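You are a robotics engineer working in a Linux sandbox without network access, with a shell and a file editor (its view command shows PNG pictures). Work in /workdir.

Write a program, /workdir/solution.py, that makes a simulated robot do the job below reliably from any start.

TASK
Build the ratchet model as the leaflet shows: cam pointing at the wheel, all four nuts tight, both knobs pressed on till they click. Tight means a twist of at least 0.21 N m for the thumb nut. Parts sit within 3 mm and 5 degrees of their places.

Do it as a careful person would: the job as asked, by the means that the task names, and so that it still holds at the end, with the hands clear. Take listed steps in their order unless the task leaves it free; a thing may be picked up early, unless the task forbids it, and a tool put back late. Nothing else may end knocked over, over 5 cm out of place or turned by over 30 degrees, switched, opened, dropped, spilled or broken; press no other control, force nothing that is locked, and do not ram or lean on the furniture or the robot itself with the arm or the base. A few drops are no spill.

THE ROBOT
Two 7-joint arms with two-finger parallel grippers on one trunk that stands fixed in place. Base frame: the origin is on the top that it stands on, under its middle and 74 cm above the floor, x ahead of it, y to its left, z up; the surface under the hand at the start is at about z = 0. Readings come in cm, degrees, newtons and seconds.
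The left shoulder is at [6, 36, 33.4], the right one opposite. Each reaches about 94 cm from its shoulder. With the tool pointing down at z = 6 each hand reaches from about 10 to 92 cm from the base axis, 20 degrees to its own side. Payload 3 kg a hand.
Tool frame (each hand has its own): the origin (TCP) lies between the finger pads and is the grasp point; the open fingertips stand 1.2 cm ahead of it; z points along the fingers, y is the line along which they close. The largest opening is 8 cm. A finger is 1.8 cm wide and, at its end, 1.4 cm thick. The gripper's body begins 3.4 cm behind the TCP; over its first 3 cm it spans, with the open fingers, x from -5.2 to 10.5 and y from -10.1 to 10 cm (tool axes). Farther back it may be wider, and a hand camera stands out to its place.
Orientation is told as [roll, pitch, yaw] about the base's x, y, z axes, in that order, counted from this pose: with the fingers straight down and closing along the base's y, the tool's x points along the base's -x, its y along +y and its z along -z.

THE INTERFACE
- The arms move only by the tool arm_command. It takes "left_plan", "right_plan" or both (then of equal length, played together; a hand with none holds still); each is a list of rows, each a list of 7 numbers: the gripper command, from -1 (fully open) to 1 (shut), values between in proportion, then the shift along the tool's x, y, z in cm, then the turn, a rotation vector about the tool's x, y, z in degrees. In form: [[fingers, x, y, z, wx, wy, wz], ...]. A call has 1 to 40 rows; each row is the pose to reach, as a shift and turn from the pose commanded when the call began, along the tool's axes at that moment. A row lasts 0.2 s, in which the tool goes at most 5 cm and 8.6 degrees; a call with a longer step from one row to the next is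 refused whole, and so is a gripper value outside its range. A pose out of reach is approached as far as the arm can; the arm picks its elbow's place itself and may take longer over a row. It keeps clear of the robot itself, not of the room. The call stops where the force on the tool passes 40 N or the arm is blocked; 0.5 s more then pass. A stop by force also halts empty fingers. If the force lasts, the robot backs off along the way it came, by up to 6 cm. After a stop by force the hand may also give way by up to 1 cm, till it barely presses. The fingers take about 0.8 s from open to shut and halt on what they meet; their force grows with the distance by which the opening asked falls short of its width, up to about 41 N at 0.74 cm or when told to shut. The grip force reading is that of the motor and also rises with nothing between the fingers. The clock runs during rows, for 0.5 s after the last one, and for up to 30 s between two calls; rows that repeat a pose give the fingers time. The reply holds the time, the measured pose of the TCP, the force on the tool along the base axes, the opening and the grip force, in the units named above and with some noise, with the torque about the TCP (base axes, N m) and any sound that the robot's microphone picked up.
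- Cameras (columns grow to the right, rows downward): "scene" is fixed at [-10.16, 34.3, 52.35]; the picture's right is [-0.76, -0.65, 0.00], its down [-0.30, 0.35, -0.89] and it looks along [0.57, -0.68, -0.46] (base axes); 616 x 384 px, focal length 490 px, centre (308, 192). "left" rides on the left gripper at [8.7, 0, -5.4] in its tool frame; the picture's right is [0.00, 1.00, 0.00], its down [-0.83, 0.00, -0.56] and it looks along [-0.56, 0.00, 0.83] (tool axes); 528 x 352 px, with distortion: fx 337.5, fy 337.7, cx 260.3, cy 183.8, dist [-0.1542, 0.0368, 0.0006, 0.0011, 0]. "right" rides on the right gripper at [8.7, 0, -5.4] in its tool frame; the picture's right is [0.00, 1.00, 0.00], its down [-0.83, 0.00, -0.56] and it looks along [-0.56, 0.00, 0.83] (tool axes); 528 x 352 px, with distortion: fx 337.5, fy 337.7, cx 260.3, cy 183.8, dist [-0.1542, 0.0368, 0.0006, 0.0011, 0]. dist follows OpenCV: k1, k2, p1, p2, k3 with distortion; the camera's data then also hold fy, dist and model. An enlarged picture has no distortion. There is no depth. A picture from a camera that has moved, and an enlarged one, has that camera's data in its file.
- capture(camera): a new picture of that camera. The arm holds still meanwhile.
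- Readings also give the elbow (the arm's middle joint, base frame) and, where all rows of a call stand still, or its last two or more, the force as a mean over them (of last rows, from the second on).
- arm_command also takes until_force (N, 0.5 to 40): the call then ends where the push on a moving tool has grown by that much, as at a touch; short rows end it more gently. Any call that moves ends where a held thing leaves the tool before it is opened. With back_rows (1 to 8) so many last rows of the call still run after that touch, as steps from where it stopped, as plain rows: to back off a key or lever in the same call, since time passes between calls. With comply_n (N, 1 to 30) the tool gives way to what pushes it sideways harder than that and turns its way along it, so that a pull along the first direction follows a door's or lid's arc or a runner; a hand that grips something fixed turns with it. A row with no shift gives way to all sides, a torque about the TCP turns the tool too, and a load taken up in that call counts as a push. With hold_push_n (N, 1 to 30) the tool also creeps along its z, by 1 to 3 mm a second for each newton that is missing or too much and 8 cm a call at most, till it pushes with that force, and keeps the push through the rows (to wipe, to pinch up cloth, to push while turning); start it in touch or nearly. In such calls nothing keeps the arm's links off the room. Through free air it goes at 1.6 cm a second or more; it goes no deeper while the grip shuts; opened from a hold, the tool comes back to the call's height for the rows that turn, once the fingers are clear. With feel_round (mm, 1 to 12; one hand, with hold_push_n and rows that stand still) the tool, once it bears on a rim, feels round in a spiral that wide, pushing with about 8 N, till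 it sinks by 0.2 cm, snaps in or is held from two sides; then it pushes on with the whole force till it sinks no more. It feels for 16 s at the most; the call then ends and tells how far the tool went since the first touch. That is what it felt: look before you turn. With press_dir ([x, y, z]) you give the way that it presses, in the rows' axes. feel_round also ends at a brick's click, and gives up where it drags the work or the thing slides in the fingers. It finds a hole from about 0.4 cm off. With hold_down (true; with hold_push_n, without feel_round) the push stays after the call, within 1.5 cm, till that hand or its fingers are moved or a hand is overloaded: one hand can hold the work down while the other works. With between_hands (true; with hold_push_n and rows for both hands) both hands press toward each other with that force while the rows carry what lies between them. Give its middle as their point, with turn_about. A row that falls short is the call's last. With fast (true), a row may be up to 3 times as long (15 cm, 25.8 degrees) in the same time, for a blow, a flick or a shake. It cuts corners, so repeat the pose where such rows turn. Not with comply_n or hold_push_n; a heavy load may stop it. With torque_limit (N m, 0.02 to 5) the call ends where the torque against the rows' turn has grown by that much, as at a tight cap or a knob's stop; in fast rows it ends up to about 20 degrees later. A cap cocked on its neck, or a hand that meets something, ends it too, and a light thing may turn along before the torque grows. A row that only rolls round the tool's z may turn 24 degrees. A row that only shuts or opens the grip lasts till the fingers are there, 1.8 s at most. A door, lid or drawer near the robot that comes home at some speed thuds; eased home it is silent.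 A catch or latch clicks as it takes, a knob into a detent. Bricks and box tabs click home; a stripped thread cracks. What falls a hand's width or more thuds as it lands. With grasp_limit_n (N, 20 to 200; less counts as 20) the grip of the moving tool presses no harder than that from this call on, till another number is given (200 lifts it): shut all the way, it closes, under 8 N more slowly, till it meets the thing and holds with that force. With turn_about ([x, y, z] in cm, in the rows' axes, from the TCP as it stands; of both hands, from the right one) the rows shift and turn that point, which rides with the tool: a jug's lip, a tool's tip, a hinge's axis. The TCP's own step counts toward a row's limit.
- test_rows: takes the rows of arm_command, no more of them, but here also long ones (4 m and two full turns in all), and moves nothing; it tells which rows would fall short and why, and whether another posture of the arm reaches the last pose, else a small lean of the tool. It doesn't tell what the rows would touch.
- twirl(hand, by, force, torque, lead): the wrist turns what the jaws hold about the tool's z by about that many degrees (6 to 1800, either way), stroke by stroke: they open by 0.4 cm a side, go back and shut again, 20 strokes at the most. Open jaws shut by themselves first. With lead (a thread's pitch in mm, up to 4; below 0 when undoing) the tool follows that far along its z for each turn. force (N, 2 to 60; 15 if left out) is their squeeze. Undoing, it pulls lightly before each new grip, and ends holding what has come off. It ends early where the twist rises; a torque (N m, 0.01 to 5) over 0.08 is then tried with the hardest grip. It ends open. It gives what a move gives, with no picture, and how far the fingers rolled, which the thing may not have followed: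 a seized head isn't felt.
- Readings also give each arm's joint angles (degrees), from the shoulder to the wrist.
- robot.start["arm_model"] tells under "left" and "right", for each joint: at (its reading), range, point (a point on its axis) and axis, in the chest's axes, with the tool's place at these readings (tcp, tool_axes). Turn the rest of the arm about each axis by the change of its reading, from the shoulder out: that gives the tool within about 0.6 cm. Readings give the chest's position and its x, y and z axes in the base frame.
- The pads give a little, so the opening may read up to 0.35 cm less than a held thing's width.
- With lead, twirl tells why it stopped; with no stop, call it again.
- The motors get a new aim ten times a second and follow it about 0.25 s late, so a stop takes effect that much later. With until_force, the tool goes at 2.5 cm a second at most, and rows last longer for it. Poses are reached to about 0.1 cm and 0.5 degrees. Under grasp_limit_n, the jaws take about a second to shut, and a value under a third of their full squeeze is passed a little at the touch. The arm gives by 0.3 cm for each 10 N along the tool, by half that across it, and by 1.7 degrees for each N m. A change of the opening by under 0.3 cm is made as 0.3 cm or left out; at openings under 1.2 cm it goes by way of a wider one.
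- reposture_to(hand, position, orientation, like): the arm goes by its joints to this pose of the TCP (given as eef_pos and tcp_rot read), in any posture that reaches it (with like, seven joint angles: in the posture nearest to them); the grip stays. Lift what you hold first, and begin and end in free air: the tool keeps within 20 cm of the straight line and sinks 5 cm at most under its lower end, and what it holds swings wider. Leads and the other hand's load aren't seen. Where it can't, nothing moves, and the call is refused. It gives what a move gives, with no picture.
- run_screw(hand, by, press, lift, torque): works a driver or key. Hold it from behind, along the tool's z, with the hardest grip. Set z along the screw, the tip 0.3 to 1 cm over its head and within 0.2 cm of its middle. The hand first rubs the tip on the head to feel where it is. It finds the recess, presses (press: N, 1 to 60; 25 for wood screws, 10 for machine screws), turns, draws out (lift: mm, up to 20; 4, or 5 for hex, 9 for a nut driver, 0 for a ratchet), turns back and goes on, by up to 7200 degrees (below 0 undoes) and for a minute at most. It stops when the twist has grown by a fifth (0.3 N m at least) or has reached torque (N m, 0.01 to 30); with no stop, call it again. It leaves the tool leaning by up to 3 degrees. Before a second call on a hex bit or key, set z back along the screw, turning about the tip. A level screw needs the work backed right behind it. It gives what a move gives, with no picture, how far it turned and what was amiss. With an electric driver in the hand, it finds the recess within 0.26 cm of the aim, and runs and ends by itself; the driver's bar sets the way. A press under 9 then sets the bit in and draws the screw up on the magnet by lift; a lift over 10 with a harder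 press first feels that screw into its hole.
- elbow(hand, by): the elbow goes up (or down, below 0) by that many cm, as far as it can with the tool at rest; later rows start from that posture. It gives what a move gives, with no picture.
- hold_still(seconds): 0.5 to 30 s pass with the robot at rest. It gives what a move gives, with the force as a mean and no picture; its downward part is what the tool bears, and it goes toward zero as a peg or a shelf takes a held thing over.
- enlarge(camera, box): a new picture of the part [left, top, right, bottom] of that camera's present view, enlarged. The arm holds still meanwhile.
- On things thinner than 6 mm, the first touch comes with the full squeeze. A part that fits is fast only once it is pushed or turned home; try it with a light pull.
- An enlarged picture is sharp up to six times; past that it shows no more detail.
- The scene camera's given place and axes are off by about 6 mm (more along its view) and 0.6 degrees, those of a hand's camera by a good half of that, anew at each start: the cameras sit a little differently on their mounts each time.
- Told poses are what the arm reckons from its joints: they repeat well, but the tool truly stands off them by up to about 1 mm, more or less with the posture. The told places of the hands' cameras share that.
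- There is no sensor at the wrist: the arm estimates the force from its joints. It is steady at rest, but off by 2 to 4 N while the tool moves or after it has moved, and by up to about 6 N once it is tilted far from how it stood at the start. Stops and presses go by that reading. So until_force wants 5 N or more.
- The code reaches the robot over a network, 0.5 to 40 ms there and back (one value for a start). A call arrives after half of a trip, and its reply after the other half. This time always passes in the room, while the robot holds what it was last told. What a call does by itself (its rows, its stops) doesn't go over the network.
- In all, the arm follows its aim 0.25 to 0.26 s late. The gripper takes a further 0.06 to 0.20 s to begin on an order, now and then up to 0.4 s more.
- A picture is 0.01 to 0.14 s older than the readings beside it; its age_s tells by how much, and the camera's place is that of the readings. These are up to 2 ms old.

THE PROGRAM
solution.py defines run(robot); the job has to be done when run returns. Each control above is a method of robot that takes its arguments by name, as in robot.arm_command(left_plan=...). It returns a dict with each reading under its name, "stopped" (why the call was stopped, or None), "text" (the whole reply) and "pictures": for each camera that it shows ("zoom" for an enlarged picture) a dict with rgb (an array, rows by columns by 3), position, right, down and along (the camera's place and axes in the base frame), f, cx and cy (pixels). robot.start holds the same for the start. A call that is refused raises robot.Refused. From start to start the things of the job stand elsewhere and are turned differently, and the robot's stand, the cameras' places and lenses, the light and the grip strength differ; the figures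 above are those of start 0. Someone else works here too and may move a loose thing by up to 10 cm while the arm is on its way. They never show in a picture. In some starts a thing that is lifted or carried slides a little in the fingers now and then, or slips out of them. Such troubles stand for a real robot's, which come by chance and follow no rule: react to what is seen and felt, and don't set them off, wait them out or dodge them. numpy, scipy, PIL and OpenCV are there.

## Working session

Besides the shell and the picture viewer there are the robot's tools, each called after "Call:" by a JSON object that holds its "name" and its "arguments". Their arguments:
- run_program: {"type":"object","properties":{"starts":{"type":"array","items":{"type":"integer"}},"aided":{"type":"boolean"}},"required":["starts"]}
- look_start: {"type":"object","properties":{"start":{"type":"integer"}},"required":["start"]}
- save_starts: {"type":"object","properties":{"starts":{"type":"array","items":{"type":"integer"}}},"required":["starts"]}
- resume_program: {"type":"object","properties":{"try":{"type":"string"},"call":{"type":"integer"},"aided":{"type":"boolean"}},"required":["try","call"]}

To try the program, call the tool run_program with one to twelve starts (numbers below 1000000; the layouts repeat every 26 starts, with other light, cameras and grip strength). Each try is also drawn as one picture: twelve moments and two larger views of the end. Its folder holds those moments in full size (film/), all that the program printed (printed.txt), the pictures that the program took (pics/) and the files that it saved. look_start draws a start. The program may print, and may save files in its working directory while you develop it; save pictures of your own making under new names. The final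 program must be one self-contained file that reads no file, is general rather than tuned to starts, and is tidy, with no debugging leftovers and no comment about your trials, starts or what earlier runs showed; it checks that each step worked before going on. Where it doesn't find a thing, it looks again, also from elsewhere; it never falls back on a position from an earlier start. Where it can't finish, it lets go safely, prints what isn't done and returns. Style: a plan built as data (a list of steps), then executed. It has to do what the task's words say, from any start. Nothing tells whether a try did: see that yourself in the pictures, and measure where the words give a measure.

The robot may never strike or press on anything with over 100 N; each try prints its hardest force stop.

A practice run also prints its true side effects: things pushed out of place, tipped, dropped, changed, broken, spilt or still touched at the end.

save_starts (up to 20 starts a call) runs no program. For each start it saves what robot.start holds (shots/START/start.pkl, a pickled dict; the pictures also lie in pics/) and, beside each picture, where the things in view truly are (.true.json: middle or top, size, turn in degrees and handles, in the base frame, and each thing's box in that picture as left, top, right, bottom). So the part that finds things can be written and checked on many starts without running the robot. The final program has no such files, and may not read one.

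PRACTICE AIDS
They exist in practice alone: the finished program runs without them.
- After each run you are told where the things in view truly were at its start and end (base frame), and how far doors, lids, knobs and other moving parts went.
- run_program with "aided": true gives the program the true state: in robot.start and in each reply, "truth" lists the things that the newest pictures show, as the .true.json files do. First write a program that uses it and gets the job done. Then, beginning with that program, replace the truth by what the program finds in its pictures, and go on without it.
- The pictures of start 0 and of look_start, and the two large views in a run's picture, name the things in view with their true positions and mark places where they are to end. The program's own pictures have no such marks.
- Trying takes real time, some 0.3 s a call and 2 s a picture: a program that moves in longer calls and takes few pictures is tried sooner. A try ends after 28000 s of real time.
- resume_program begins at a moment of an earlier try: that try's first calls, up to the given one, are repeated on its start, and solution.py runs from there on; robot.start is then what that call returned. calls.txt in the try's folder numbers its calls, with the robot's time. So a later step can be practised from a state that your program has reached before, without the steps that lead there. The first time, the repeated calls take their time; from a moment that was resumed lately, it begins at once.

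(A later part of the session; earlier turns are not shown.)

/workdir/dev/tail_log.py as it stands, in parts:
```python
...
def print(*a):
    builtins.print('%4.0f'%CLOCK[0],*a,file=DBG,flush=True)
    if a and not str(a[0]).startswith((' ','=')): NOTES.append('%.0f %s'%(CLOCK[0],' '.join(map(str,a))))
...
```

```bash
cd /workdir; cat src/7_scene.py
```

```text
# ---------------------------------------------------------------- the survey of the table

MAP = grid(CORNER, CELL, CELLS, 0)
WORK_WIDTH = 90.0    # the stretch of table, from the side wall on, that is searched


def table_masks(views):
    """From one place: where bare table shows on the map, where something warmer does, and what shows at all."""
    tones, seen = flatten(views, lambda view: view.tones, MAP)
    tones = cv2.GaussianBlur(np.float32(tones), (0, 0), 1.3)
    warm, green = np.moveaxis(tones[..., 1:] - views[0].camera.tint, -1, 0)
    even = seen & (length(np.hypot(*np.gradient(tones, axis=(0, 1))) * (1, 1.5, 1.5)) < 0.04) & (warm < 0.2)
    labels, _ = ndimage.label(cv2.morphologyEx(np.uint8(even), cv2.MORPH_OPEN, np.ones((4, 4))))
    wide_and_grey = (grown(np.uint8(labels == 0), 3.5) == 0) & (np.abs(warm) < 0.05) & (np.abs(green) < 0.04)
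    return np.isin(labels, labels[wide_and_grey]), seen & (warm > 0.1), seen


def bulky(mask):
    """The parts of a mask that are wider than any loose part."""
    return cv2.morphologyEx(np.uint8(mask), cv2.MORPH_OPEN, np.ones((int(10 / CELL) + 1,) * 2))


def side_wall(bare, warm):
    """The straight line at which the table gives way to the wall on the robot's right."""
    along, best = np.arange(0, 70, 1.0), (0, None)
    for yaw in np.arange(-8, 8.1, 0.5):
        normal, run = turn("z", yaw)[:2, 1], turn("z", yaw)[:2, 0]
        offsets = np.arange(-96, -44, CELL)
        line = offsets[:, None, None] * normal + along[:, None] * run

        def band(mask, distances):
            return np.mean([at_cells(mask, line + distance * normal) for distance in distances], 0)
        scores = (band(bare, (1.5, 2.5, 3.5)) * band(warm, (-0.25, -1, -3)) * (1 - band(warm, (0.25, 0.75)))).sum(1)
        best = max(best, (scores.max(), (normal, offsets[scores.argmax()] + 0.3)), key=lambda pair: pair[0])
    return best[1] if best[0] > 12 else None


class Scene:
    """What is known about the table, and the looking that keeps it up to date."""

    def __init__(self, room):
        self.room, self.stations, self.sightings = room, [], []
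        self.fallen = set()    # the kinds of which a part has fallen: they cannot be taken to stand upright
        self.headings = {}     # for each kind: the x axis of the part that was last lost from sight

    def things(self, kind):
        return [thing for thing in self.room.things if thing.kind is kind]

    def loose(self, kind):
        return [thing for thing in self.things(kind) if thing.seat is None]

    def others(self, thing):
        return [other for other in self.room.things if other is not thing]

    def look_from(self, camera, eye, target):
        camera.aim(eye, target)
        views = camera.quarters()
        if camera.tint is None:
            tones, seen = flatten(views, lambda view: view.tones, grid((14, -46), 0.5, (70, 90), 0))
            colours = tones[seen][:, 1:]
            camera.tint = np.median(colours, 0)
            for reach in (0.1, 0.05, 0.03):
                camera.tint = np.median(colours[length(colours - camera.tint) < reach], 0)
        return views

    def look_over(self, camera, point, height=40):
        """Pictures of a point and what is round it, from as nearly overhead as the arm allows."""
        towards = np.array([34.0, -20.0]) - point[:2]
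        for aside, rise in ((0, 0), (6, 2), (13, 4), (22, 8)):
            try:
                eye = point[:2] + aside * towards / max(length(towards), 1)
                return self.look_from(camera, (*eye, height + rise), (*point[:2], 0))
            except Trouble:
                continue
        raise Trouble("no place to look from")

    def chart(self):
        """Draw the walls and the fixed things into the room from all survey pictures."""
        bare, warm, seen = (np.any(masks, 0) for masks in zip(*map(table_masks, self.stations)))
        wall = side_wall(bare, warm & ~bare) or self.room.walls[0]
        normal, offset = wall
        ahead = np.array([normal[1], -normal[0]])
        beside, before = MAP[..., :2] @ normal - offset, MAP[..., :2] @ ahead
        depth = max(np.percentile(before[bare & (beside > 1) & (beside < 20)], 99.5), 68)
        self.room.walls = [wall, (-ahead, -depth)]
        free = bare | self.footprints() | (beside < 2) | (before < 14) | (~seen & (before < 40) & (beside < 70))
        fixed = ~free & (grown(bulky(~free), 1.5) > 0)
        fixed = cv2.morphologyEx(np.uint8(fixed & (before < depth)), cv2.MORPH_OPEN, np.ones((15, 15)))
        fronts = np.where(fixed, before, np.inf).min(0)
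        edge = np.percentile(np.r_[fronts[(fronts > 45) & (fronts < 60)], 60], 25)
        leaflet = np.abs(ndimage.median_filter(fronts, int(8 / CELL)) - edge) < 1.5    # it stands at the back and leans away
        nearer = np.maximum.accumulate(fixed * (fronts <= 45), axis=0)
        inside = ndimage.distance_transform_edt(nearer) * CELL
        heights = np.maximum(nearer * (3 + 5 * inside), leaflet * (before > edge) * (1 + 2.2 * (before - edge)))
        self.room.fixtures = np.float32(np.minimum(heights, TALLEST))
        self.room.update()

    def footprints(self):
        mask = np.zeros(CELLS, np.uint8)
        for thing in self.room.things:
            for prism in thing.kind.prisms:
                mask |= outline_mask(thing, prism)[0]
        return grown(mask, 1.5) > 0

    def explained(self, view, point):
        """Whether a point lies, in a view, on a thing that is already known."""
        pixel, margin = view.project(point), 0.5 * view.focal / length(point - view.frame[:3, 3])
        return any(cv2.pointPolygonTest(cv2.convexHull(np.float32(view.project(carry(thing.frame, prism.corners())))),
                                        tuple(map(float, pixel)), True) > -margin
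                   for thing in self.room.things for prism in thing.kind.prisms)

    def identify(self, camera, views, kind, frame):
        """Enlarge a likely place and tell which part of that colour stands there."""
        middle = carry(frame, kind.middle)
        views = [camera.close(middle, 7 if kind in (BASE, COVER) else kind.reach + 2.5)] + views * (kind in (BASE, COVER))
        matches = [recognise(rival, views, middle, 2 + length(rival.middle[:2]), self.room.things)
                   for rival in KINDS if rival.colour == kind.colour]
        best = max(filter(None, matches), key=lambda match: match.score, default=None)
        if DEBUG: DEBUG('identify', views, kind, frame, matches)
        return best if best and best.support > 0.55 and best.shown > 0.55 else None

    def in_area(self, point):
        normal, offset = self.room.walls[0]
        return -6 < point[0] < 72 and -1.5 < point[:2] @ normal - offset < WORK_WIDTH

    def candidates(self, views, blocked, kind):
        fixed = 1 - grown(1 - bulky(blocked & ~self.footprints()), 1.5)
        for _, frame in likely_places(kind, views, views[0].aimed_at(), views[0].frame[2, 3], close=False):
            middle = carry(frame, kind.middle)
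            if self.in_area(middle) and (kind is BASE or not at_cells(fixed, middle)) and not self.explained(views[0], middle):
                yield frame

    def scan(self, camera, views):
        """Add the parts that the views show and that are not known yet."""
        bare, _, seen = table_masks(views)
        for kind in (kind for kind in KINDS if not self.sure_of(kind) and kind not in self.fallen):
            for frame in itertools.islice(self.candidates(views, seen & ~bare, kind), kind.count + 2):
                if self.sure_of(kind):
                    break
                match = self.identify(camera, views, kind, frame)
                if match and match.kind not in self.fallen and not self.explained(views[0], carry(match.frame, match.kind.middle)):
                    thing = Thing(match.kind, match.frame, match.support)
                    if not camera.calibrated:
                        self.sightings.append((thing, views[0], views[0].project(carry(thing.frame, thing.kind.middle))))
                    self.room.things.append(thing)
                    for doubtful in sorted(self.things(match.kind), key=lambda thing: -thing.support)[match.kind.count:]:
                        self.room.things.remove(doubtful)

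    def sure_of(self, kind):
        return sum(thing.support > 0.7 for thing in self.things(kind)) >= kind.count

    def calibrate(self, camera):
        """Measure the camera's mounting, from pictures of the base while only the wrist turns."""
        arm, base, views = camera.arm, self.things(BASE)[0], []
        sweep = np.linspace(-145, 145, 6)
        for lean, height in itertools.product((0, 15, 30, 45), (17, 21)):
            tools = [upright(*base.frame[:2, 3], 0, yaw) @ pose(axes=turn("y", lean)) @ pose((0, 0, height), FINGERS_DOWN)
                     for yaw in range(0, 360, 30)]
            joints = np.vstack([arm.chain.postures(tool) for tool in tools])[::5, None].repeat(len(sweep), 1)
            joints[..., 6] = sweep
            gaps = arm.gap(joints).min(1) if len(joints) else np.zeros(0)
            if (gaps > 2).any():
                break
        else:
            raise Trouble("no room to look at the base")
        for posture in joints[np.argmin(arm.awkwardness(joints[:, 0], gaps) + 1000 * (gaps <= 2))]:
            if views:
                arm.spin(posture[6] - arm.joints[6])
            else:
                arm.travel(posture)
            arm.settle()
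            views.append(camera.wide())
        standing = upright(*base.frame[:2, 3], 0, yaw_of(base.frame))
        for start in (standing, best_shift(BASE, standing, views, self.others(base), 2.0)):
            match = refine(BASE, start, views, self.others(base), (1, 1, 0, 0.15, 0.15, 5),
                           (1.2, 0.7, 0.4, 0.2, 0.1), mount_slack=(0.4, 0.4, 0.7, 0.4, 0.4, 0.4))
            if DEBUG: DEBUG('calibrate', views, BASE, base.frame, [match])
            if match.support > 0.75:
                break
            camera.mount = np.zeros(6)
        else:
            raise Astray(base)
        for thing, view, pixel in self.sightings:
            shift = view.on_level(pixel, thing.kind.level) - carry(thing.frame, thing.kind.middle)
            thing.frame = pose(shift) @ thing.frame
        self.move_base(match.frame)
        camera.calibrated, self.sightings = True, []

    def move_base(self, frame):
        """Note a new pose for the base and for all that is built on it."""
        base = self.things(BASE)[0]
        base.frame = levelled(frame)
        for thing in self.room.things:
            if thing.seat is not None:
                thing.frame = base.frame @ thing.seat

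    def find_base(self, views, guesses=()):
        """Find the base anew, at one of some guessed poses or by its colour."""
        base = self.things(BASE)[0]
        loose = [thing for thing in self.others(base) if thing.seat is None]
        by_colour = [frame @ upright(0, 0, 0, 180 * (frame[0, :2] @ base.frame[0, :2] < 0))
                     for _, frame in likely_places(BASE, views, base.frame[:3, 3], 14)[:2]]
        match = max((locate(BASE, frame, views, loose, 1.5) for frame in (*guesses, *by_colour, base.frame)),
                    key=lambda match: match.support * (match.shown > 0.25))
        if DEBUG: DEBUG('findbase', views, BASE, base.frame, [match])
        if match.support < 0.65:
            raise Astray(base)
        self.move_base(match.frame)

    def review(self, camera, point):
        """Look again round a point: forget the loose things that are gone from there, and add what is new."""
        views = self.look_over(camera, point)
        for thing in [thing for thing in self.room.things if thing.seat is None and thing.kind is not BASE]:
            if length(thing.frame[:2, 3] - point[:2]) < 9:
                close = [camera.close(carry(thing.frame, thing.kind.middle), min(thing.kind.reach + 2, 7))]
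                match = locate(thing.kind, thing.frame, close, self.others(thing))
                if match.support > 0.55:
                    thing.frame = match.frame
                elif match.shown > 0.7:
                    self.room.things.remove(thing)
        self.scan(camera, views)
        self.room.update()

    def lookouts(self, first):
        """Points from over which the whole table is seen, the nearest to a given one first."""
        normal, offset = self.room.walls[0]
        points = [np.array([x, (offset + beside - x * normal[0]) / normal[1]])
                  for x in (16, 34, 52) for beside in np.arange(8, WORK_WIDTH, 17)]
        return sorted(points, key=lambda point: length(point - first[:2]))

    def search(self, camera, first, kinds=KINDS):
        """Look all over the table until no part of these kinds is missing."""
        for point in self.lookouts(first):
            if not set(self.missing()) & set(kinds):
                break
            with suppress(Trouble):
                self.scan(camera, self.look_over(camera, point))
                self.room.update()

    def hunt(self, camera, kind, first):
        """Look for a missing part that may lie anyhow: round a point, on the base, then all over the table."""
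        leads, tried = [], []
        for point in [first, self.things(BASE)[0].centre] + self.lookouts(first):
            if kind not in self.missing():
                break
            with suppress(Trouble):
                view = stitched(self.look_over(camera, point, height=36))
                leads += [(match.score, view.frame[:3, 3], view.on_level(view.project(carry(match.frame, kind.centre)), 2))
                          for match in glimpses(kind, view, self.room.things) if match.score > 0.6]
            leads = [lead for lead in leads if self.in_area(lead[2]) and at_cells(self.room.fixtures, lead[2]) < 6]
            for _ in range(3):
                leads = [lead for lead in leads if all(length(lead[2] - place) > 1.5 for place in tried)]
                if leads and kind in self.missing():
                    _, eye, place = max(leads, key=lambda lead: lead[0])
                    tried.append(place)
                    self.inspect(camera, kind, eye, place)

    def inspect(self, camera, kind, eye, point):
        """Look from several sides at a point that was seen from a place; note the part if it lies there."""
        views, radius = [], length(kind.corners - kind.centre).max() + 3
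        bearing = np.degrees(np.arctan2(eye[1] - point[1], eye[0] - point[0]))
        for offset, heading in itertools.product(((10, 0, 24), (16, 0, 36)), (0, 120, 240, 60, 180, 300)):
            if len(views) < 3:
                with suppress(Trouble):
                    camera.aim(point + turn("z", bearing + heading) @ offset, point)
                    views.append(camera.close(point, radius))
        if len(views) < 2:
            return
        match = examine(kind, views, eye, point, self.room.things, self.headings.get(kind, np.zeros(3)))
        if DEBUG: DEBUG('inspect', views, kind, pose(point), [match])
        thing = Thing(kind, match.frame, 1.0)
        taken = any(other.clearance(thing.centre) < 0.1 for other in self.room.things if other.kind is not BASE)
        beneath = at_cells(self.room.heights() * (self.room.fixtures == 0), carry(thing.frame, kind.corners)).max()
        if match.support > 0.6 and match.shown > 0.4 and -0.8 < lowest(thing.frame, kind.corners) < beneath + 0.7 and not taken:
            if not thing.toppled:
                height = thing.frame[2, 3]
                thing.frame = upright(*thing.frame[:2, 3], height * (height > 0.25), yaw_of(thing.frame))
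            self.room.things.append(thing)
            self.room.update()

    def find(self, camera, kind, point):
        """Look for a missing part from a point outwards."""
        if kind not in self.fallen:
            self.review(camera, point)
        self.hunt(camera, kind, point)

    def find_again(self, camera, thing):
        self.room.things, self.headings[thing.kind] = self.others(thing), thing.frame[:3, 0]
        self.find(camera, thing.kind, thing.centre)

    def missing(self):
        return [kind for kind in KINDS if len(self.things(kind)) < kind.count]
```

```bash
cd /workdir; ls runs/073_start71; grep -n -v -E "^\s+(width|down|placed|twists|stroke|nut home)" runs/073_start71/dbg.txt | cut -c1-170 | tail -70; cat dev/tail_log.py
```

```text
calls.txt
ckpt.pkl
dbg.txt
film
film.png
log.pkl
pics
printed.txt
solution.py
survey.pkl
573:4694    359 inspect thumb nut [  53.78  -30.71    3.55 -136.7 ] d [  -0.27    1.68    1.55 -136.7 ] 0.44/0.89 T [33.8, -3.0, 6.6] -175.0 t0
574:4714    360 inspect thumb nut [22.93 -1.16  0.42  2.35] d [-0.47 -1.79 -1.58  2.35] 0.00/0.00 T [16.3, 1.3, 6.6] -9.0 t0
575:4736    361 inspect thumb nut [ 35.6  -51.12   5.09  87.46] d [-2.04  2.32  3.09 87.46] 0.40/0.86 T [13.5, -10.4, 6.6] 13.0 t0
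576:4748    362 inspect thumb nut [ 27.61 -50.94   6.97  95.66] d [-0.79  2.59  4.97 95.66] 0.41/1.00 T [13.5, -10.4, 6.6] 13.0 t0
577:4760    363 inspect thumb nut [ 34.   -54.11   1.92 -84.73] d [ -0.85  -0.64  -0.08 -84.73] 0.33/1.00 T [13.5, -10.4, 6.6] 13.0 t0
578:4778    364 inspect thumb nut [ 22.4  -55.29   1.07  -0.01] d [-1.24 -1.69 -0.93 -0.01] 0.12/1.00 T [13.5, -10.4, 6.6] 13.0 t0
579:4790    365 inspect thumb nut [ 45.74 -52.98   1.17  96.1 ] d [-0.58  0.41 -0.83 96.1 ] 0.38/1.00 T [33.8, -3.0, 6.6] -175.0 t0
580:4802    366 inspect thumb nut [ 44.38 -52.39   1.42  29.14] d [ 1.59  1.03 -0.58 29.14] 0.44/0.83 T [33.8, -3.0, 6.6] -175.0 t0
581:4830    367 inspect thumb nut [  4.02 -50.73   7.73   0.  ] d [5.2  2.6  5.73 0.  ] 0.00/0.10 T [13.5, -10.4, 6.6] 13.0 t0
582:4839    STOP stopped (right hand): the force on the tool passed its limit at 40 N (the readings are from after the stop); t
583:4839    STOP stopped (right hand): the force on the tool passed its limit at 40 N (the readings are from after the stop); t
584:4839    LEG right [-110.  -65.  -46. -123.   38.  132.  -21.] [-105.  -73.    2. -118.   43.  166.   -5.] at [-105.  -56.  -36. -116.   42.  117.  -15.] tool [-25.59 
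585:4857    368 inspect thumb nut [ 51.09 -52.87   1.35  79.1 ] d [-0.96  0.51 -0.65 79.1 ] 0.40/1.00 T [33.8, -3.0, 6.6] -175.0 t0
586:4867    369 inspect thumb nut [ 57.47 -52.78   1.41  78.57] d [-0.73  0.61 -0.59 78.57] 0.42/1.00 T [33.8, -3.0, 6.6] -175.0 t0
587:4888 put the thumb nut on stud 4: no thumb nut was found
588:4896    370 findbase base [ 23.57  -6.63   0.03 166.7 ] d [-0.02 -0.02  0.02 -0.03] 0.90/0.33 T [23.6, -6.7, 3.7] 166.0 t0
589:4926    371 inspect thumb nut [  20.4   -13.31    4.94 -102.1 ] d [  -0.24   -0.05    2.94 -102.1 ] 0.44/1.00 T [13.5, -10.4, 6.6] 13.0 t0
590:4945    372 inspect thumb nut [ 16.24 -52.9    1.85  98.51] d [ 0.61 -0.2  -0.15 98.51] 0.41/1.00 T [13.5, -10.4, 6.6] 13.0 t0
591:4958    373 inspect thumb nut [ 23.52 -53.66   3.64 -85.19] d [ -1.5   -0.97   1.64 -85.19] 0.33/1.00 T [13.5, -10.4, 6.6] 13.0 t0
592:4971    374 inspect thumb nut [ 24.05 -53.04   0.76  93.11] d [ 0.93 -0.39 -1.24 93.11] 0.42/1.00 T [13.5, -10.4, 6.6] 13.0 t0
593:5000    375 inspect thumb nut [ 52.44 -30.69   1.92 179.95] d [ -1.62   1.69  -0.08 179.95] 0.36/1.00 T [33.8, -3.0, 6.6] -175.0 t0
594:5019    376 inspect thumb nut [20.79 -5.96  2.4  13.62] d [-0.94 -0.09  0.4  13.62] 0.61/0.41 T [13.5, -10.4, 6.6] 13.0 t0
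595:5036    377 inspect thumb nut [23.09 -0.85  1.72 -4.93] d [-1.05 -0.93 -0.28 -4.93] 0.57/0.27 T [16.3, 1.3, 6.6] -9.0 t0
596:5059    378 inspect thumb nut [ 29.31 -52.75   0.5   90.84] d [-1.16  0.77 -1.5  90.84] 0.42/0.90 T [13.5, -10.4, 6.6] 13.0 t0
597:5071    379 inspect thumb nut [ 44.53 -54.13   2.14 -92.27] d [  1.43  -0.7    0.14 -92.27] 0.37/1.00 T [33.8, -3.0, 6.6] -175.0 t0
598:5082    380 inspect thumb nut [ 35.44 -54.4    1.46 -91.81] d [  1.31  -0.92  -0.54 -91.81] 0.34/1.00 T [13.5, -10.4, 6.6] 13.0 t0
599:5110    381 inspect thumb nut [ 37.77 -52.5    1.49  37.19] d [ 1.15  0.67 -0.51 37.19] 0.41/0.86 T [13.5, -10.4, 6.6] 13.0 t0
600:5127    382 inspect thumb nut [ 22.09 -53.79   6.58 -88.02] d [ -1.99   0.18   4.58 -88.02] 0.26/1.00 T [13.5, -10.4, 6.6] 13.0 t0
601:5144    383 inspect thumb nut [ 48.71 -54.18   0.76   0.44] d [ 1.34 -0.76 -1.24  0.44] 0.20/1.00 T [33.8, -3.0, 6.6] -175.0 t0
602:5156    384 inspect thumb nut [ 20.77 -54.02   0.87 136.17] d [ -0.64  -0.31  -1.13 136.17] 0.24/0.88 T [13.5, -10.4, 6.6] 13.0 t0
603:5170    385 inspect thumb nut [ 26.22 -54.52   1.59 -85.06] d [ -2.1   -1.27  -0.41 -85.06] 0.40/1.00 T [13.5, -10.4, 6.6] 13.0 t0
604:5189 put the thumb nut on stud 4: no thumb nut was found
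605:5196    386 findbase base [ 23.56  -6.57   0.02 166.65] d [-0.01  0.06 -0.01 -0.05] 0.90/0.30 T [23.6, -6.7, 3.7] 166.0 t0
606:5233    387 inspect thumb nut [ 21.25 -53.78   1.35  -7.82] d [-1.31 -1.3  -0.65 -7.82] 0.25/1.00 T [13.5, -10.4, 6.6] 13.0 t0
607:5246    388 inspect thumb nut [ 15.78 -54.26   2.31 -94.87] d [  0.6   -1.53   0.31 -94.87] 0.39/1.00 T [13.5, -10.4, 6.6] 13.0 t0
608:5267    389 inspect thumb nut [22.45 32.66  1.4  88.12] d [-0.41  2.13 -0.6  88.12] 0.42/1.00 T [16.3, 1.3, 6.6] -9.0 t0
609:5280    390 inspect thumb nut [ 32.72  31.04   1.28 -83.98] d [  1.49   0.42  -0.72 -83.98] 0.31/1.00 T [16.3, 1.3, 6.6] -9.0 t0
610:5306    391 inspect thumb nut [ 51.77 -30.62   3.27 116.12] d [ -2.23   1.79   1.27 116.12] 0.40/0.91 T [33.8, -3.0, 6.6] -175.0 t0
611:5325    392 inspect thumb nut [23.38  1.    0.67 20.34] d [-0.92  0.56 -1.33 20.34] 0.75/0.28 T [16.3, 1.3, 6.6] -9.0 t0
612:5348    393 inspect thumb nut [ 37.38 -54.18   1.74 -83.17] d [  1.31  -0.76  -0.26 -83.17] 0.30/1.00 T [13.5, -10.4, 6.6] 13.0 t0
613:5360    394 inspect thumb nut [ 46.07 -52.36   2.15  27.99] d [-0.08  0.98  0.15 27.99] 0.41/0.85 T [33.8, -3.0, 6.6] -175.0 t0
614:5372    395 inspect thumb nut [ 32.42 -52.54   2.16 101.33] d [ -1.6    0.88   0.16 101.33] 0.38/1.00 T [13.5, -10.4, 6.6] 13.0 t0
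615:5391    396 inspect thumb nut [ 36.95 -50.58   6.6   48.54] d [-2.13  2.83  4.6  48.54] 0.40/0.87 T [13.5, -10.4, 6.6] 13.0 t0
616:5405    397 inspect thumb nut [ 50.02 -54.48   1.08 -88.66] d [  0.67  -1.12  -0.92 -88.66] 0.40/1.00 T [33.8, -3.0, 6.6] -175.0 t0
617:5415    398 inspect thumb nut [ 19.45 -54.41   1.93 -94.98] d [  1.55  -0.26  -0.07 -94.98] 0.39/1.00 T [13.5, -10.4, 6.6] 13.0 t0
618:5430    399 inspect thumb nut [ 28.49 -50.36   8.69  93.77] d [-0.59  3.15  6.69 93.77] 0.40/1.00 T [13.5, -10.4, 6.6] 13.0 t0
619:5444    400 inspect thumb nut [ 24.1  -54.39   1.25 102.39] d [  0.39  -0.41  -0.75 102.39] 0.45/0.90 T [13.5, -10.4, 6.6] 13.0 t0
620:5459    401 inspect thumb nut [ 53.18 -54.33   2.03 -90.11] d [ -1.42  -0.98   0.03 -90.11] 0.40/1.00 T [33.8, -3.0, 6.6] -175.0 t0
621:5480 put the thumb nut on stud 4: no thumb nut was found
622:5486    402 findbase base [ 23.68  -6.64   0.02 166.71] d [ 0.12 -0.07  0.    0.06] 0.90/0.32 T [23.6, -6.7, 3.7] 166.0 t0
623:5503    403 inspect thumb nut [ 31.14 -14.58   6.11 178.57] d [ -1.79  -1.28   4.11 178.57] 0.34/0.80 T [33.8, -3.0, 6.6] -175.0 t0
624:5534    404 inspect thumb nut [ 20.83 -12.     3.46  75.36] d [-0.86  1.5   1.46 75.36] 0.41/0.97 T [13.5, -10.4, 6.6] 13.0 t0
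625:5552    405 inspect thumb nut [ 16.13 -52.91   1.95  98.59] d [ 0.17 -0.22 -0.05 98.59] 0.42/1.00 T [13.5, -10.4, 6.6] 13.0 t0
626:5565    406 inspect thumb nut [ 23.56 -52.2    3.63  94.8 ] d [-1.85  0.49  1.63 94.8 ] 0.40/1.00 T [13.5, -10.4, 6.6] 13.0 t0
627:5578    407 inspect thumb nut [ 23.3  -53.24   0.59  -1.82] d [ 0.65 -0.27 -1.41 -1.82] 0.38/1.00 T [13.5, -10.4, 6.6] 13.0 t0
628:5599    408 inspect thumb nut [22.57 32.64  1.41 88.23] d [-0.23  2.18 -0.59 88.23] 0.40/1.00 T [16.3, 1.3, 6.6] -9.0 t0
629:5614    409 inspect thumb nut [ 20.5  -55.59   1.38 175.19] d [  1.33  -2.71  -0.62 175.19] 0.12/1.00 T [13.5, -10.4, 6.6] 13.0 t0
630:5644    410 inspect thumb nut [  23.72   -0.04    3.44 -104.61] d [  -0.06   -0.55    1.44 -104.61] 0.43/1.00 T [16.3, 1.3, 6.6] -9.0 t0
631:5660    411 inspect thumb nut [ 30.83  32.71   1.76 -66.04] d [ -1.21   2.24  -0.24 -66.04] 0.39/1.00 T [16.3, 1.3, 6.6] -9.0 t0
632:5684    412 inspect thumb nut [ 44.72 -52.8    0.83  47.31] d [ 1.29  0.55 -1.17 47.31] 0.38/0.88 T [33.8, -3.0, 6.6] -175.0 t0
633:5703    413 inspect thumb nut [ 54.15 -53.     1.25  99.44] d [ 1.1   0.34 -0.75 99.44] 0.40/1.00 T [33.8, -3.0, 6.6] -175.0 t0
634:5722    414 inspect thumb nut [ 38.72 -51.84   3.03  79.36] d [-0.08  1.54  1.03 79.36] 0.43/0.86 T [13.5, -10.4, 6.6] 13.0 t0
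635:5740    415 inspect thumb nut [ 22.81 -53.84   0.76 148.15] d [ -1.41   0.3   -1.24 148.15] 0.35/0.88 T [13.5, -10.4, 6.6] 13.0 t0
636:5751    416 inspect thumb nut [ 55.82 -52.51   2.29  88.41] d [-1.63  0.82  0.29 88.41] 0.41/1.00 T [33.8, -3.0, 6.6] -175.0 t0
637:5765    417 inspect thumb nut [ 55.84 -53.21   8.21   0.  ] d [0.79 0.26 6.21 0.  ] 0.00/1.00 T [33.8, -3.0, 6.6] -175.0 t0
638:5782    418 inspect thumb nut [ 60.44 -52.25   2.17  50.58] d [-0.46  1.22  0.17 50.58] 0.41/0.85 T [33.8, -3.0, 6.6] -175.0 t0
639:5804 put the thumb nut on stud 4: no thumb nut was found
640:5804 GAVE UP 22
641:5804  rss 419 cpu 1527
642:5804 real 4576s
import os,pickle,time,traceback,glob,copy,builtins
np.set_printoptions(suppress=True,precision=2,linewidth=200)
def pack(v):
    return dict(png=cv2.imencode('.jpg',v.rgb,[1,96])[1],tool=v.tool,opening=v.opening,joints=v.joints,other=v.other_joints,focal=v.focal,middle=v.middle,side=v.camera.arm.side,mount=v.camera.mount.copy(),tint=v.camera.tint)
LEGS=[]; LOG=[]; B=None; CK=[]; CLOCK=[0]; TRUTH=[[]]; DBG=open('dbg.txt','w'); NOTES=[]
def print(*a):
    builtins.print('%4.0f'%CLOCK[0],*a,file=DBG,flush=True)
    if a and not str(a[0]).startswith((' ','=')): NOTES.append('%.0f %s'%(CLOCK[0],' '.join(map(str,a))))
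WORD={'base':'base','bush':'bush','wheel':'wheel','green pawl':'green','red pawl':'red m','cam':'cam','spring block':'block','spacer':'spacer','cover':'model cover','thumb nut':'nut','yellow knob':'yellow k','purple knob':'purple'}
def true_of(kind,frame):
    c=[t for t in TRUTH[0] if WORD[kind.name] in t['name']]
    return min(c,key=lambda t:length(np.array(t['centre'])-frame[:3,3]),default=None)
def DEBUG(tag,views,kind,frame,matches):
    LOG.append(dict(tag=tag,clock=CLOCK[0],views=[pack(v) for v in (views[:1] if tag=='identify' else views)],kind=kind.name,frame=frame,things=[(t.kind.name,t.frame) for t in B.room.things],matches=[(m.kind.name,m.frame,m.support,m.shown,m.score) for m in matches if m],truth=TRUTH[0]))
    m=max(filter(None,matches),key=lambda m:m.score,default=None)
    if not m: return
    t=true_of(m.kind,m.frame)
    print('  ',len(LOG)-1,tag,m.kind.name,np.r_[m.frame[:3,3],yaw_of(m.frame)],'d',np.r_[(m.frame-frame)[:3,3],wrapped(yaw_of(m.frame)-yaw_of(frame))],'%.2f/%.2f'%(m.support,m.shown),'' if not t else 'T %s %s t%s'%(t['centre'],t['yaw'],t.get('tilt')))
_read=Arm.read
def _r(self,reply):
    CLOCK[0]=reply['clock']
    if reply.get('stopped') and 'as much as was asked' not in reply['stopped']: print('   STOP',reply['stopped'][:110])
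    if 'heard' in reply.get('text',''): print('   SOUND',reply['text'].split('heard')[1][:40].split('\n')[0])
    return _read(self,reply)
Arm.read=_r
_cut=Camera.cut
def _k(self,box):
    reply=self.arm.robot.enlarge(camera=self.arm.side,box=[int(e) for e in box]); TRUTH[0]=reply.get('truth',[]); return View(reply['pictures']['zoom'],self)
Camera.cut=_k
_take=Builder.take
def _t(self,w):
    print('  take',w.thing.kind.name,w.arm.side,'lean %.0f lift %s cost %.0f/%.0f'%((180-tilt_of(w.take.tool))*np.sign(w.take.tool[2,0]),w.take.lift,w.take.cost,w.put.cost),'ROUGH'*w.rough); _take(self,w)
Builder.take=_t
def state(B):
    return dict(things=[(t.kind.name,t.frame,t.support,t.seat) for t in B.room.things],walls=list(B.room.walls),fixtures=B.room.fixtures,cams=[(a.camera.mount,a.camera.tint,a.camera.calibrated) for a in B.arms],
      data=[{k:v for k,v in a.camera.data.items() if k!='rgb'} for a in B.arms],joints=B.arms[0].joints.copy(),fingers=[a.fingers for a in B.arms],clock=CLOCK[0],arm=B.arms.index(B.arm))
def checkpoint(i):
    B.arms[0].call('hold_still',seconds=0.55); CK.append(dict(step=i,**state(B))); print('== step',i,PLAN[i].words if i<len(PLAN) else '')
def restore(robot):
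    for f in sorted(glob.glob('/workdir/runs/*/ckpt.pkl'))[::-1]:
        if f.split('start')[-1].split('/')[0]!=os.getcwd().split('start')[-1]: continue
        for c in sorted(pickle.load(open(f,'rb')),key=lambda c:abs(c['clock']-robot.start['clock'])):
            if abs(c['clock']-robot.start['clock'])<2+.03*c['clock'] and length(Chain('right').tool(c['joints'])[:3,3]-robot.start['right_eef_pos'])<1.5:
                print('restored',f[14:17],c['step'],c['clock'],robot.start['clock'])
                robot.start['pictures']={s:dict(d,rgb=np.zeros((352,528,3),'u1')) for s,d in zip(('right','left'),c['data'])}
                B=Builder(robot); KN={k.name:k for k in KINDS}; B.arm=B.arms[c['arm']]
                B.room.things=[Thing(KN[n],f,s,seat) for n,f,s,seat in c['things']]; B.room.walls=c['walls']; B.room.fixtures=c['fixtures']
                for a,cam,fi in zip(B.arms,c['cams'],c['fingers']): a.camera.mount,a.camera.tint,a.camera.calibrated=cam; a.fingers=fi
                B.room.update(); return B,c['step']
    raise SystemExit('no checkpoint %s %s'%(robot.start['clock'],robot.start['right_eef_pos']))
def dump():
    if B.scene.stations: pickle.dump([[pack(v) for v in g] for g in B.scene.stations],open('survey.pkl','wb'))
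    pickle.dump(dict(log=LOG,legs=LEGS,**state(B)),open('log.pkl','wb')); pickle.dump(CK,open('ckpt.pkl','wb'))
def endcheck():
    if not TRUTH[0]: return
    seen={}; cam=B.arms[0].camera; B.use(B.arms[0]); B.scene.look_over(cam,B.base.frame[:3,3],height=30)
    places=[s.arguments[0] for s in PLAN if s.action is Builder.put]
    for p in [None]+places:
        cam.wide() if p is None else cam.close(carry(B.base.frame@p.seat,p.kind.centre),1)
        for t in TRUTH[0]: seen[t['name'],tuple(t['centre'])]=t
    TRUTH[0]=list(seen.values()); b=true_of(BASE,B.base.frame); F=upright(*b['centre'][:2],0,yaw_of(B.base.frame)); bad=[]; worst=[0,0]
    Z={BUSH:2.1,WHEEL:5.1,GREEN_PAWL:2.7,RED_PAWL:2.7,BLOCK:2.7,CAM:4.5,SPACER:3.5,COVER:6.55,NUT:6.6,PURPLE_KNOB:7.7,YELLOW_KNOB:7.2}
    for p in places:
        c=p.kind.corners; mid=(c.min(0)+c.max(0))/2; want=carry(F@p.seat,mid); t=true_of(p.kind,pose(want))
        if not t or p.kind is NUT and length(np.array(t['centre'][:2])-want[:2])>11: continue
        d=length(np.array(t['centre'][:2])-want[:2]); dz=t['centre'][2]-Z[p.kind]; dy=wrapped(t['yaw']-b['yaw']-yaw_of(p.seat)) if p.kind.closing else 0
        if t.get('tilt')==180: dy=0
        worst=np.maximum(worst,[d,abs(dy)])
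        if d>.3 or abs(dz)>.12 or abs(dy)>3: bad.append('%s d%.2f z%.2f y%.0f t%s'%(p.kind.name,d,dz,dy,t.get('tilt')))
    print('CHECK',bad or 'ok',worst)
def run(robot):
    global B
    t=time.time(); i=0
    if robot.start['clock']>0: B,i=restore(robot)
    else: B=Builder(robot)
    try:
        for i in range(i,min(len(PLAN),int(globals().get('LAST',99)))):
            if i: checkpoint(i)
            if B.attempt(PLAN[i]): print('GAVE UP',i); break
            if i==0 and B.scene.missing(): print('missing',[k.name for k in B.scene.missing()])
        else: print('DONE'); endcheck()
    except Exception: print(traceback.format_exc()[-420:])
    import resource; print(' rss %d'%(resource.getrusage(0).ru_maxrss/1024),'cpu %.0f'%time.process_time()); print('real %.0fs'%(time.time()-t)); dump(); builtins.print(' | '.join(NOTES)[-900:])
_swing=Arm.swing
def _s(self,a,b):
    try: _swing(self,a,b)
    except Trouble as e:
        if 'stopped on its way' in str(e) and not getattr(e,'seen',0):
            e.seen=1; print('   LEG',self.side,a.round(),b.round(),'at',self.joints.round(),'tool',self.tool[:3,3],'F',self.force,'gap %.1f'%self.gap(self.joints[None])[0],'other',self.other.joints.round())
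        raise
Arm.swing=_s
_call=Arm.call
def _c(self,control,**a):
    q=self.joints.round(); t0=CLOCK[0]
    try: r=_call(self,control,**a)
    except Refusal as e:
        if control=='reposture_to':
            g=np.array(a['like'])*self.chain.signs+self.chain.zeros; print('   REF',q,'->',g.round(),np.round(a['position'],1),'guard %.1f>%.1f'%tuple(self.chain.guard_gap(np.array([q,g]),self.width)),'w',self.width)
        else: print('   REF',e)
        raise
    if control=='reposture_to':
        g=np.array(a['like'])*self.chain.signs+self.chain.zeros
        LEGS.append((self.side,t0,CLOCK[0],q,g,self.joints.copy(),self.other.joints.copy(),self.width,self.load and self.load.kind.name))
    if 'out of reach' in r['text']: print('   SHORT',q,'->',self.joints.round(),self.tool[:3,3],'rows',np.round(a[self.side+'_plan'][-1],1),'guard %.1f'%self.chain.guard_gap(self.joints[None],self.width)[0],[l for l in r['text'].split('\n') if 'out of reach' in l][0][:200])
    return r
Arm.call=_c
```

```bash
cd /workdir; n=$(grep -n "== step 22" runs/073_start71/dbg.txt | cut -d: -f1); sed -n "$n,$((n+26))p" runs/073_start71/dbg.txt | cut -c1-190; grep -n "cannot be brought" runs/073_start71/dbg.txt; grep -c STOP runs/073_start71/dbg.txt; grep -h "LEG" runs/073_*/dbg.txt | cut -c1-330
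```

```text
2177 == step 22 put the thumb nut on stud 4
2203    234 inspect thumb nut [ 33.92 -12.6    3.05 -13.03] d [  0.9   -0.82   1.05 -13.03] 0.35/1.00 T [33.8, -3.0, 6.6] -175.0 t0
2218    235 inspect thumb nut [21.52 -8.27  7.42 -6.67] d [-0.44  0.8   5.42 -6.67] 0.40/0.92 T [13.5, -10.4, 6.6] 13.0 t0
2237    236 inspect thumb nut [ 16.2  -54.17   2.7  -95.42] d [  0.8   -1.43   0.7  -95.42] 0.37/1.00 T [13.5, -10.4, 6.6] 13.0 t0
2250    237 inspect thumb nut [ 20.4  -55.39  -0.45  -8.58] d [ 1.3  -2.68 -2.45 -8.58] 0.20/1.00 T [13.5, -10.4, 6.6] 13.0 t0
2263    238 inspect thumb nut [ 24.2  -52.35   3.1  102.32] d [  0.03   0.3    1.1  102.32] 0.41/1.00 T [13.5, -10.4, 6.6] 13.0 t0
2284    239 inspect thumb nut [ 22.62  32.71   1.25 -27.26] d [ -0.53   2.16  -0.75 -27.26] 0.46/1.00 T [16.3, 1.3, 6.6] -9.0 t0
2310    240 inspect thumb nut [ 53.71 -30.74   3.57 138.37] d [ -0.38   1.64   1.57 138.37] 0.49/0.91 T [33.8, -3.0, 6.6] -175.0 t0
2329    241 inspect thumb nut [20.75 -5.97  2.41  8.21] d [-1.18  0.11  0.41  8.21] 0.51/0.49 T [13.5, -10.4, 6.6] 13.0 t0
2346    242 inspect thumb nut [ 23.02  -0.59   1.56 -13.18] d [ -0.62  -0.82  -0.44 -13.18] 0.45/0.35 T [16.3, 1.3, 6.6] -9.0 t0
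2373    243 inspect thumb nut [ 47.12 -54.3    1.41 -86.9 ] d [ -1.07  -0.94  -0.59 -86.9 ] 0.35/1.00 T [33.8, -3.0, 6.6] -175.0 t0
2385    244 inspect thumb nut [ 43.92 -52.48   1.37  31.81] d [ 1.46  0.9  -0.63 31.81] 0.43/0.85 T [33.8, -3.0, 6.6] -175.0 t0
2397    245 inspect thumb nut [ 36.86 -52.36   1.77 128.65] d [ -0.63   1.06  -0.23 128.65] 0.39/0.88 T [13.5, -10.4, 6.6] 13.0 t0
2411    246 inspect thumb nut [ 16.28 -53.02   0.78  98.24] d [-0.85  0.59 -1.22 98.24] 0.49/0.92 T [13.5, -10.4, 6.6] 13.0 t0
2433    247 inspect thumb nut [ 54.61 -28.05   4.17   5.44] d [ 1.22 -1.49  2.17  5.44] 0.46/1.00 T [33.8, -3.0, 6.6] -175.0 t0
2456 put the thumb nut on stud 4: no thumb nut was found
2463    248 findbase base [ 23.58  -6.61   0.02 166.71] d [-0.09  0.12  0.01 -0.06] 0.90/0.30 T [23.6, -6.7, 3.7] 166.0 t0
2499    249 inspect thumb nut [ 20.32 -53.39   0.19  -5.31] d [ 1.54 -0.68 -1.81 -5.31] 0.32/1.00 T [13.5, -10.4, 6.6] 13.0 t0
2512    250 inspect thumb nut [ 21.3  -53.71   0.98 158.69] d [ -1.34  -1.13  -1.02 158.69] 0.38/0.87 T [13.5, -10.4, 6.6] 13.0 t0
2525    251 inspect thumb nut [ 15.73 -53.02   0.87  39.79] d [ 0.3  -0.29 -1.13 39.79] 0.47/1.00 T [13.5, -10.4, 6.6] 13.0 t0
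2547    252 inspect thumb nut [22.64 32.69  1.39 87.01] d [-0.69  2.2  -0.61 87.01] 0.42/1.00 T [16.3, 1.3, 6.6] -9.0 t0
2591    253 inspect thumb nut [ 22.92 -55.48   1.86 -86.13] d [ -1.67  -1.88  -0.14 -86.13] 0.23/1.00 T [13.5, -10.4, 6.6] 13.0 t0
2601    254 inspect thumb nut [ 55.41 -54.4    1.84 -87.51] d [ -1.24  -1.07  -0.16 -87.51] 0.45/1.00 T [33.8, -3.0, 6.6] -175.0 t0
2612    255 inspect thumb nut [ 26.51 -54.23   1.89 -83.45] d [ -1.56  -0.67  -0.11 -83.45] 0.34/1.00 T [13.5, -10.4, 6.6] 13.0 t0
2640    256 inspect thumb nut [ 54.87 -25.51   4.19 176.35] d [ -0.12   0.63   2.19 176.35] 0.50/1.00 T [33.8, -3.0, 6.6] -175.0 t0
2660 put the thumb nut on stud 4: no thumb nut was found
2667    257 findbase base [ 23.59  -6.62   0.03 166.7 ] d [ 0.   -0.01  0.01 -0.02] 0.90/0.31 T [23.6, -6.7, 3.7] 166.0 t0
496:3202 put the thumb nut on stud 4: the thumb nut cannot be brought to its place
14
4839    LEG right [-110.  -65.  -46. -123.   38.  132.  -21.] [-105.  -73.    2. -118.   43.  166.   -5.] at [-105.  -56.  -36. -116.   42.  117.  -15.] tool [-25.59 -52.87  79.45] F [-3.   9.8 -4.4] gap -1.9 other [  70.  -25.    3. -110.    2.   85.   -2.]
```

```bash
cd /workdir/dev; cat > _a.py <<'E'
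import pickle,glob,numpy as np
from lib import *
np.set_printoptions(suppress=True,precision=0,linewidth=200)
n=0;bad=[]
for f in sorted(glob.glob('/workdir/runs/073_*/log.pkl')):
    L=pickle.load(open(f,'rb'))['legs']
    for side,t0,t1,q,g,e,o,w,load in L:
        n+=1
        d=np.abs(e-g).max()
        bad.append((d,f[18:25],side,t0,t1-t0,q,g,e,np.abs(g-q).max()))
d=np.array([b[0] for b in bad]); print(n,[(t,(d>t).sum()) for t in (1,3,6,10,20,40)])
for b in sorted(bad,key=lambda b:-b[0])[:14]: print('%.0f'%b[0],b[1],b[2],'%.0f %.1f'%(b[3],b[4]),b[5],b[6],b[7])
T=np.array([(b[8],b[4]) for b in bad])
for lo,hi in ((0,10),(10,20),(20,40),(40,80),(80,150),(150,400)):
    m=(T[:,0]>=lo)&(T[:,0]<hi); print(lo,hi,m.sum(),np.percentile(T[m,1],[5,50,95,100]).round(1).tolist())
E
OMP_NUM_THREADS=1 python3 _a.py
```

```text
2736 [(1, np.int64(1785)), (3, np.int64(772)), (6, np.int64(288)), (10, np.int64(122)), (20, np.int64(23)), (40, np.int64(3))]
63 start71 right 4817 2.4 [ -41.  -30.   37. -130.    7.   49.  120.] [-69. -61.   9. -71.  19.  51.  71.] [ -6. -42.  28. -71. -23.  50. 115.]
49 start71 right 4837 1.9 [-125.  -51.  -44. -121.   56.  120.  -31.] [-105.  -73.    2. -118.   43.  166.   -5.] [-105.  -56.  -36. -116.   42.  117.  -15.]
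41 start69 right 1647 1.9 [ -21.    0.   -8. -153.  -78.  181.   51.] [  18.   -0.  -52. -153. -106.  189.   61.] [ -23.   -1.  -11. -155. -100.  189.   54.]
36 start71 right 4819 2.7 [ -6. -42.  28. -71. -23.  50. 115.] [-110.  -70.    5. -101.   -4.   79.   87.] [-75. -65.  10. -99. -28.  71. 110.]
31 start73 right 455 2.3 [  0. -45.   0. -95.  -0.  60.  45.] [   1.  -36.  -11. -103.  -40.   96.   14.] [  32.  -42.  -23. -101.  -57.   83.   24.]
30 start69 right 1645 1.8 [ -19.    1.   -5. -153.  -54.  172.   44.] [   9.    0.  -38. -153.  -80.  181.   52.] [ -21.    0.   -8. -153.  -78.  181.   51.]
29 start65 right 909 1.7 [ -48.   -1.   35. -158. -112.  199. -100.] [ -16.   -1.    9. -157. -155.  208.  -81.] [ -45.   -1.   38. -158. -154.  209.  -83.]
29 start61 right 373 3.1 [ -17.   -3.   -1. -159.   -0.  156.  -17.] [ -25.    1.   40. -157.   76.  182.  -67.] [   4.    0.   11. -157.   77.  181.  -68.]
28 start71 right 3143 2.4 [ -30.   -6.   29. -140.  -77.  140.    6.] [   3.    1.    3. -151.  -41.  106.   39.] [ -25.    1.   31. -151.  -42.  106.   40.]
28 start73 right 321 2.3 [ -33.    8.   14. -129.  138.  207.   -8.] [   6.   -2.  -18. -146.  132.  197.  -48.] [ -23.   -1.   10. -145.  134.  196.  -50.]
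28 start71 right 3980 3.7 [   4.   -7.    1. -139.  -41.  121.  -15.] [  30.    1.  -27. -130.  -56.  123.   15.] [   2.    0.    1. -130.  -56.  123.   15.]
28 start61 right 274 2.8 [  32.   -9.  -15. -150.  -12.  201.   58.] [ -25.   -0.   26. -151.   75.  203.   22.] [   3.   -0.   -2. -151.   74.  204.   23.]
27 start69 right 769 3.6 [ -49.    6.   36. -139.  128.  196.  -65.] [   1.   -1.   -1. -157.   -0.  156.   43.] [ -26.   -1.   26. -157.    1.  156.   42.]
26 start71 right 3766 4.6 [ -30.   -5.   28. -139.  -78.  140.    6.] [  36.   -0.   16. -121.   41.  127.  133.] [  10.   -0.   41. -121.   41.  126.  133.]
0 10 145 [0.8, 0.9, 8.4, 16.5]
10 20 170 [1.0, 1.4, 4.6, 10.4]
20 40 716 [1.3, 1.9, 5.2, 31.7]
40 80 1158 [1.8, 2.5, 5.9, 32.2]
80 150 413 [2.7, 3.6, 8.4, 33.0]
150 400 134 [4.6, 6.0, 14.7, 16.0]
```

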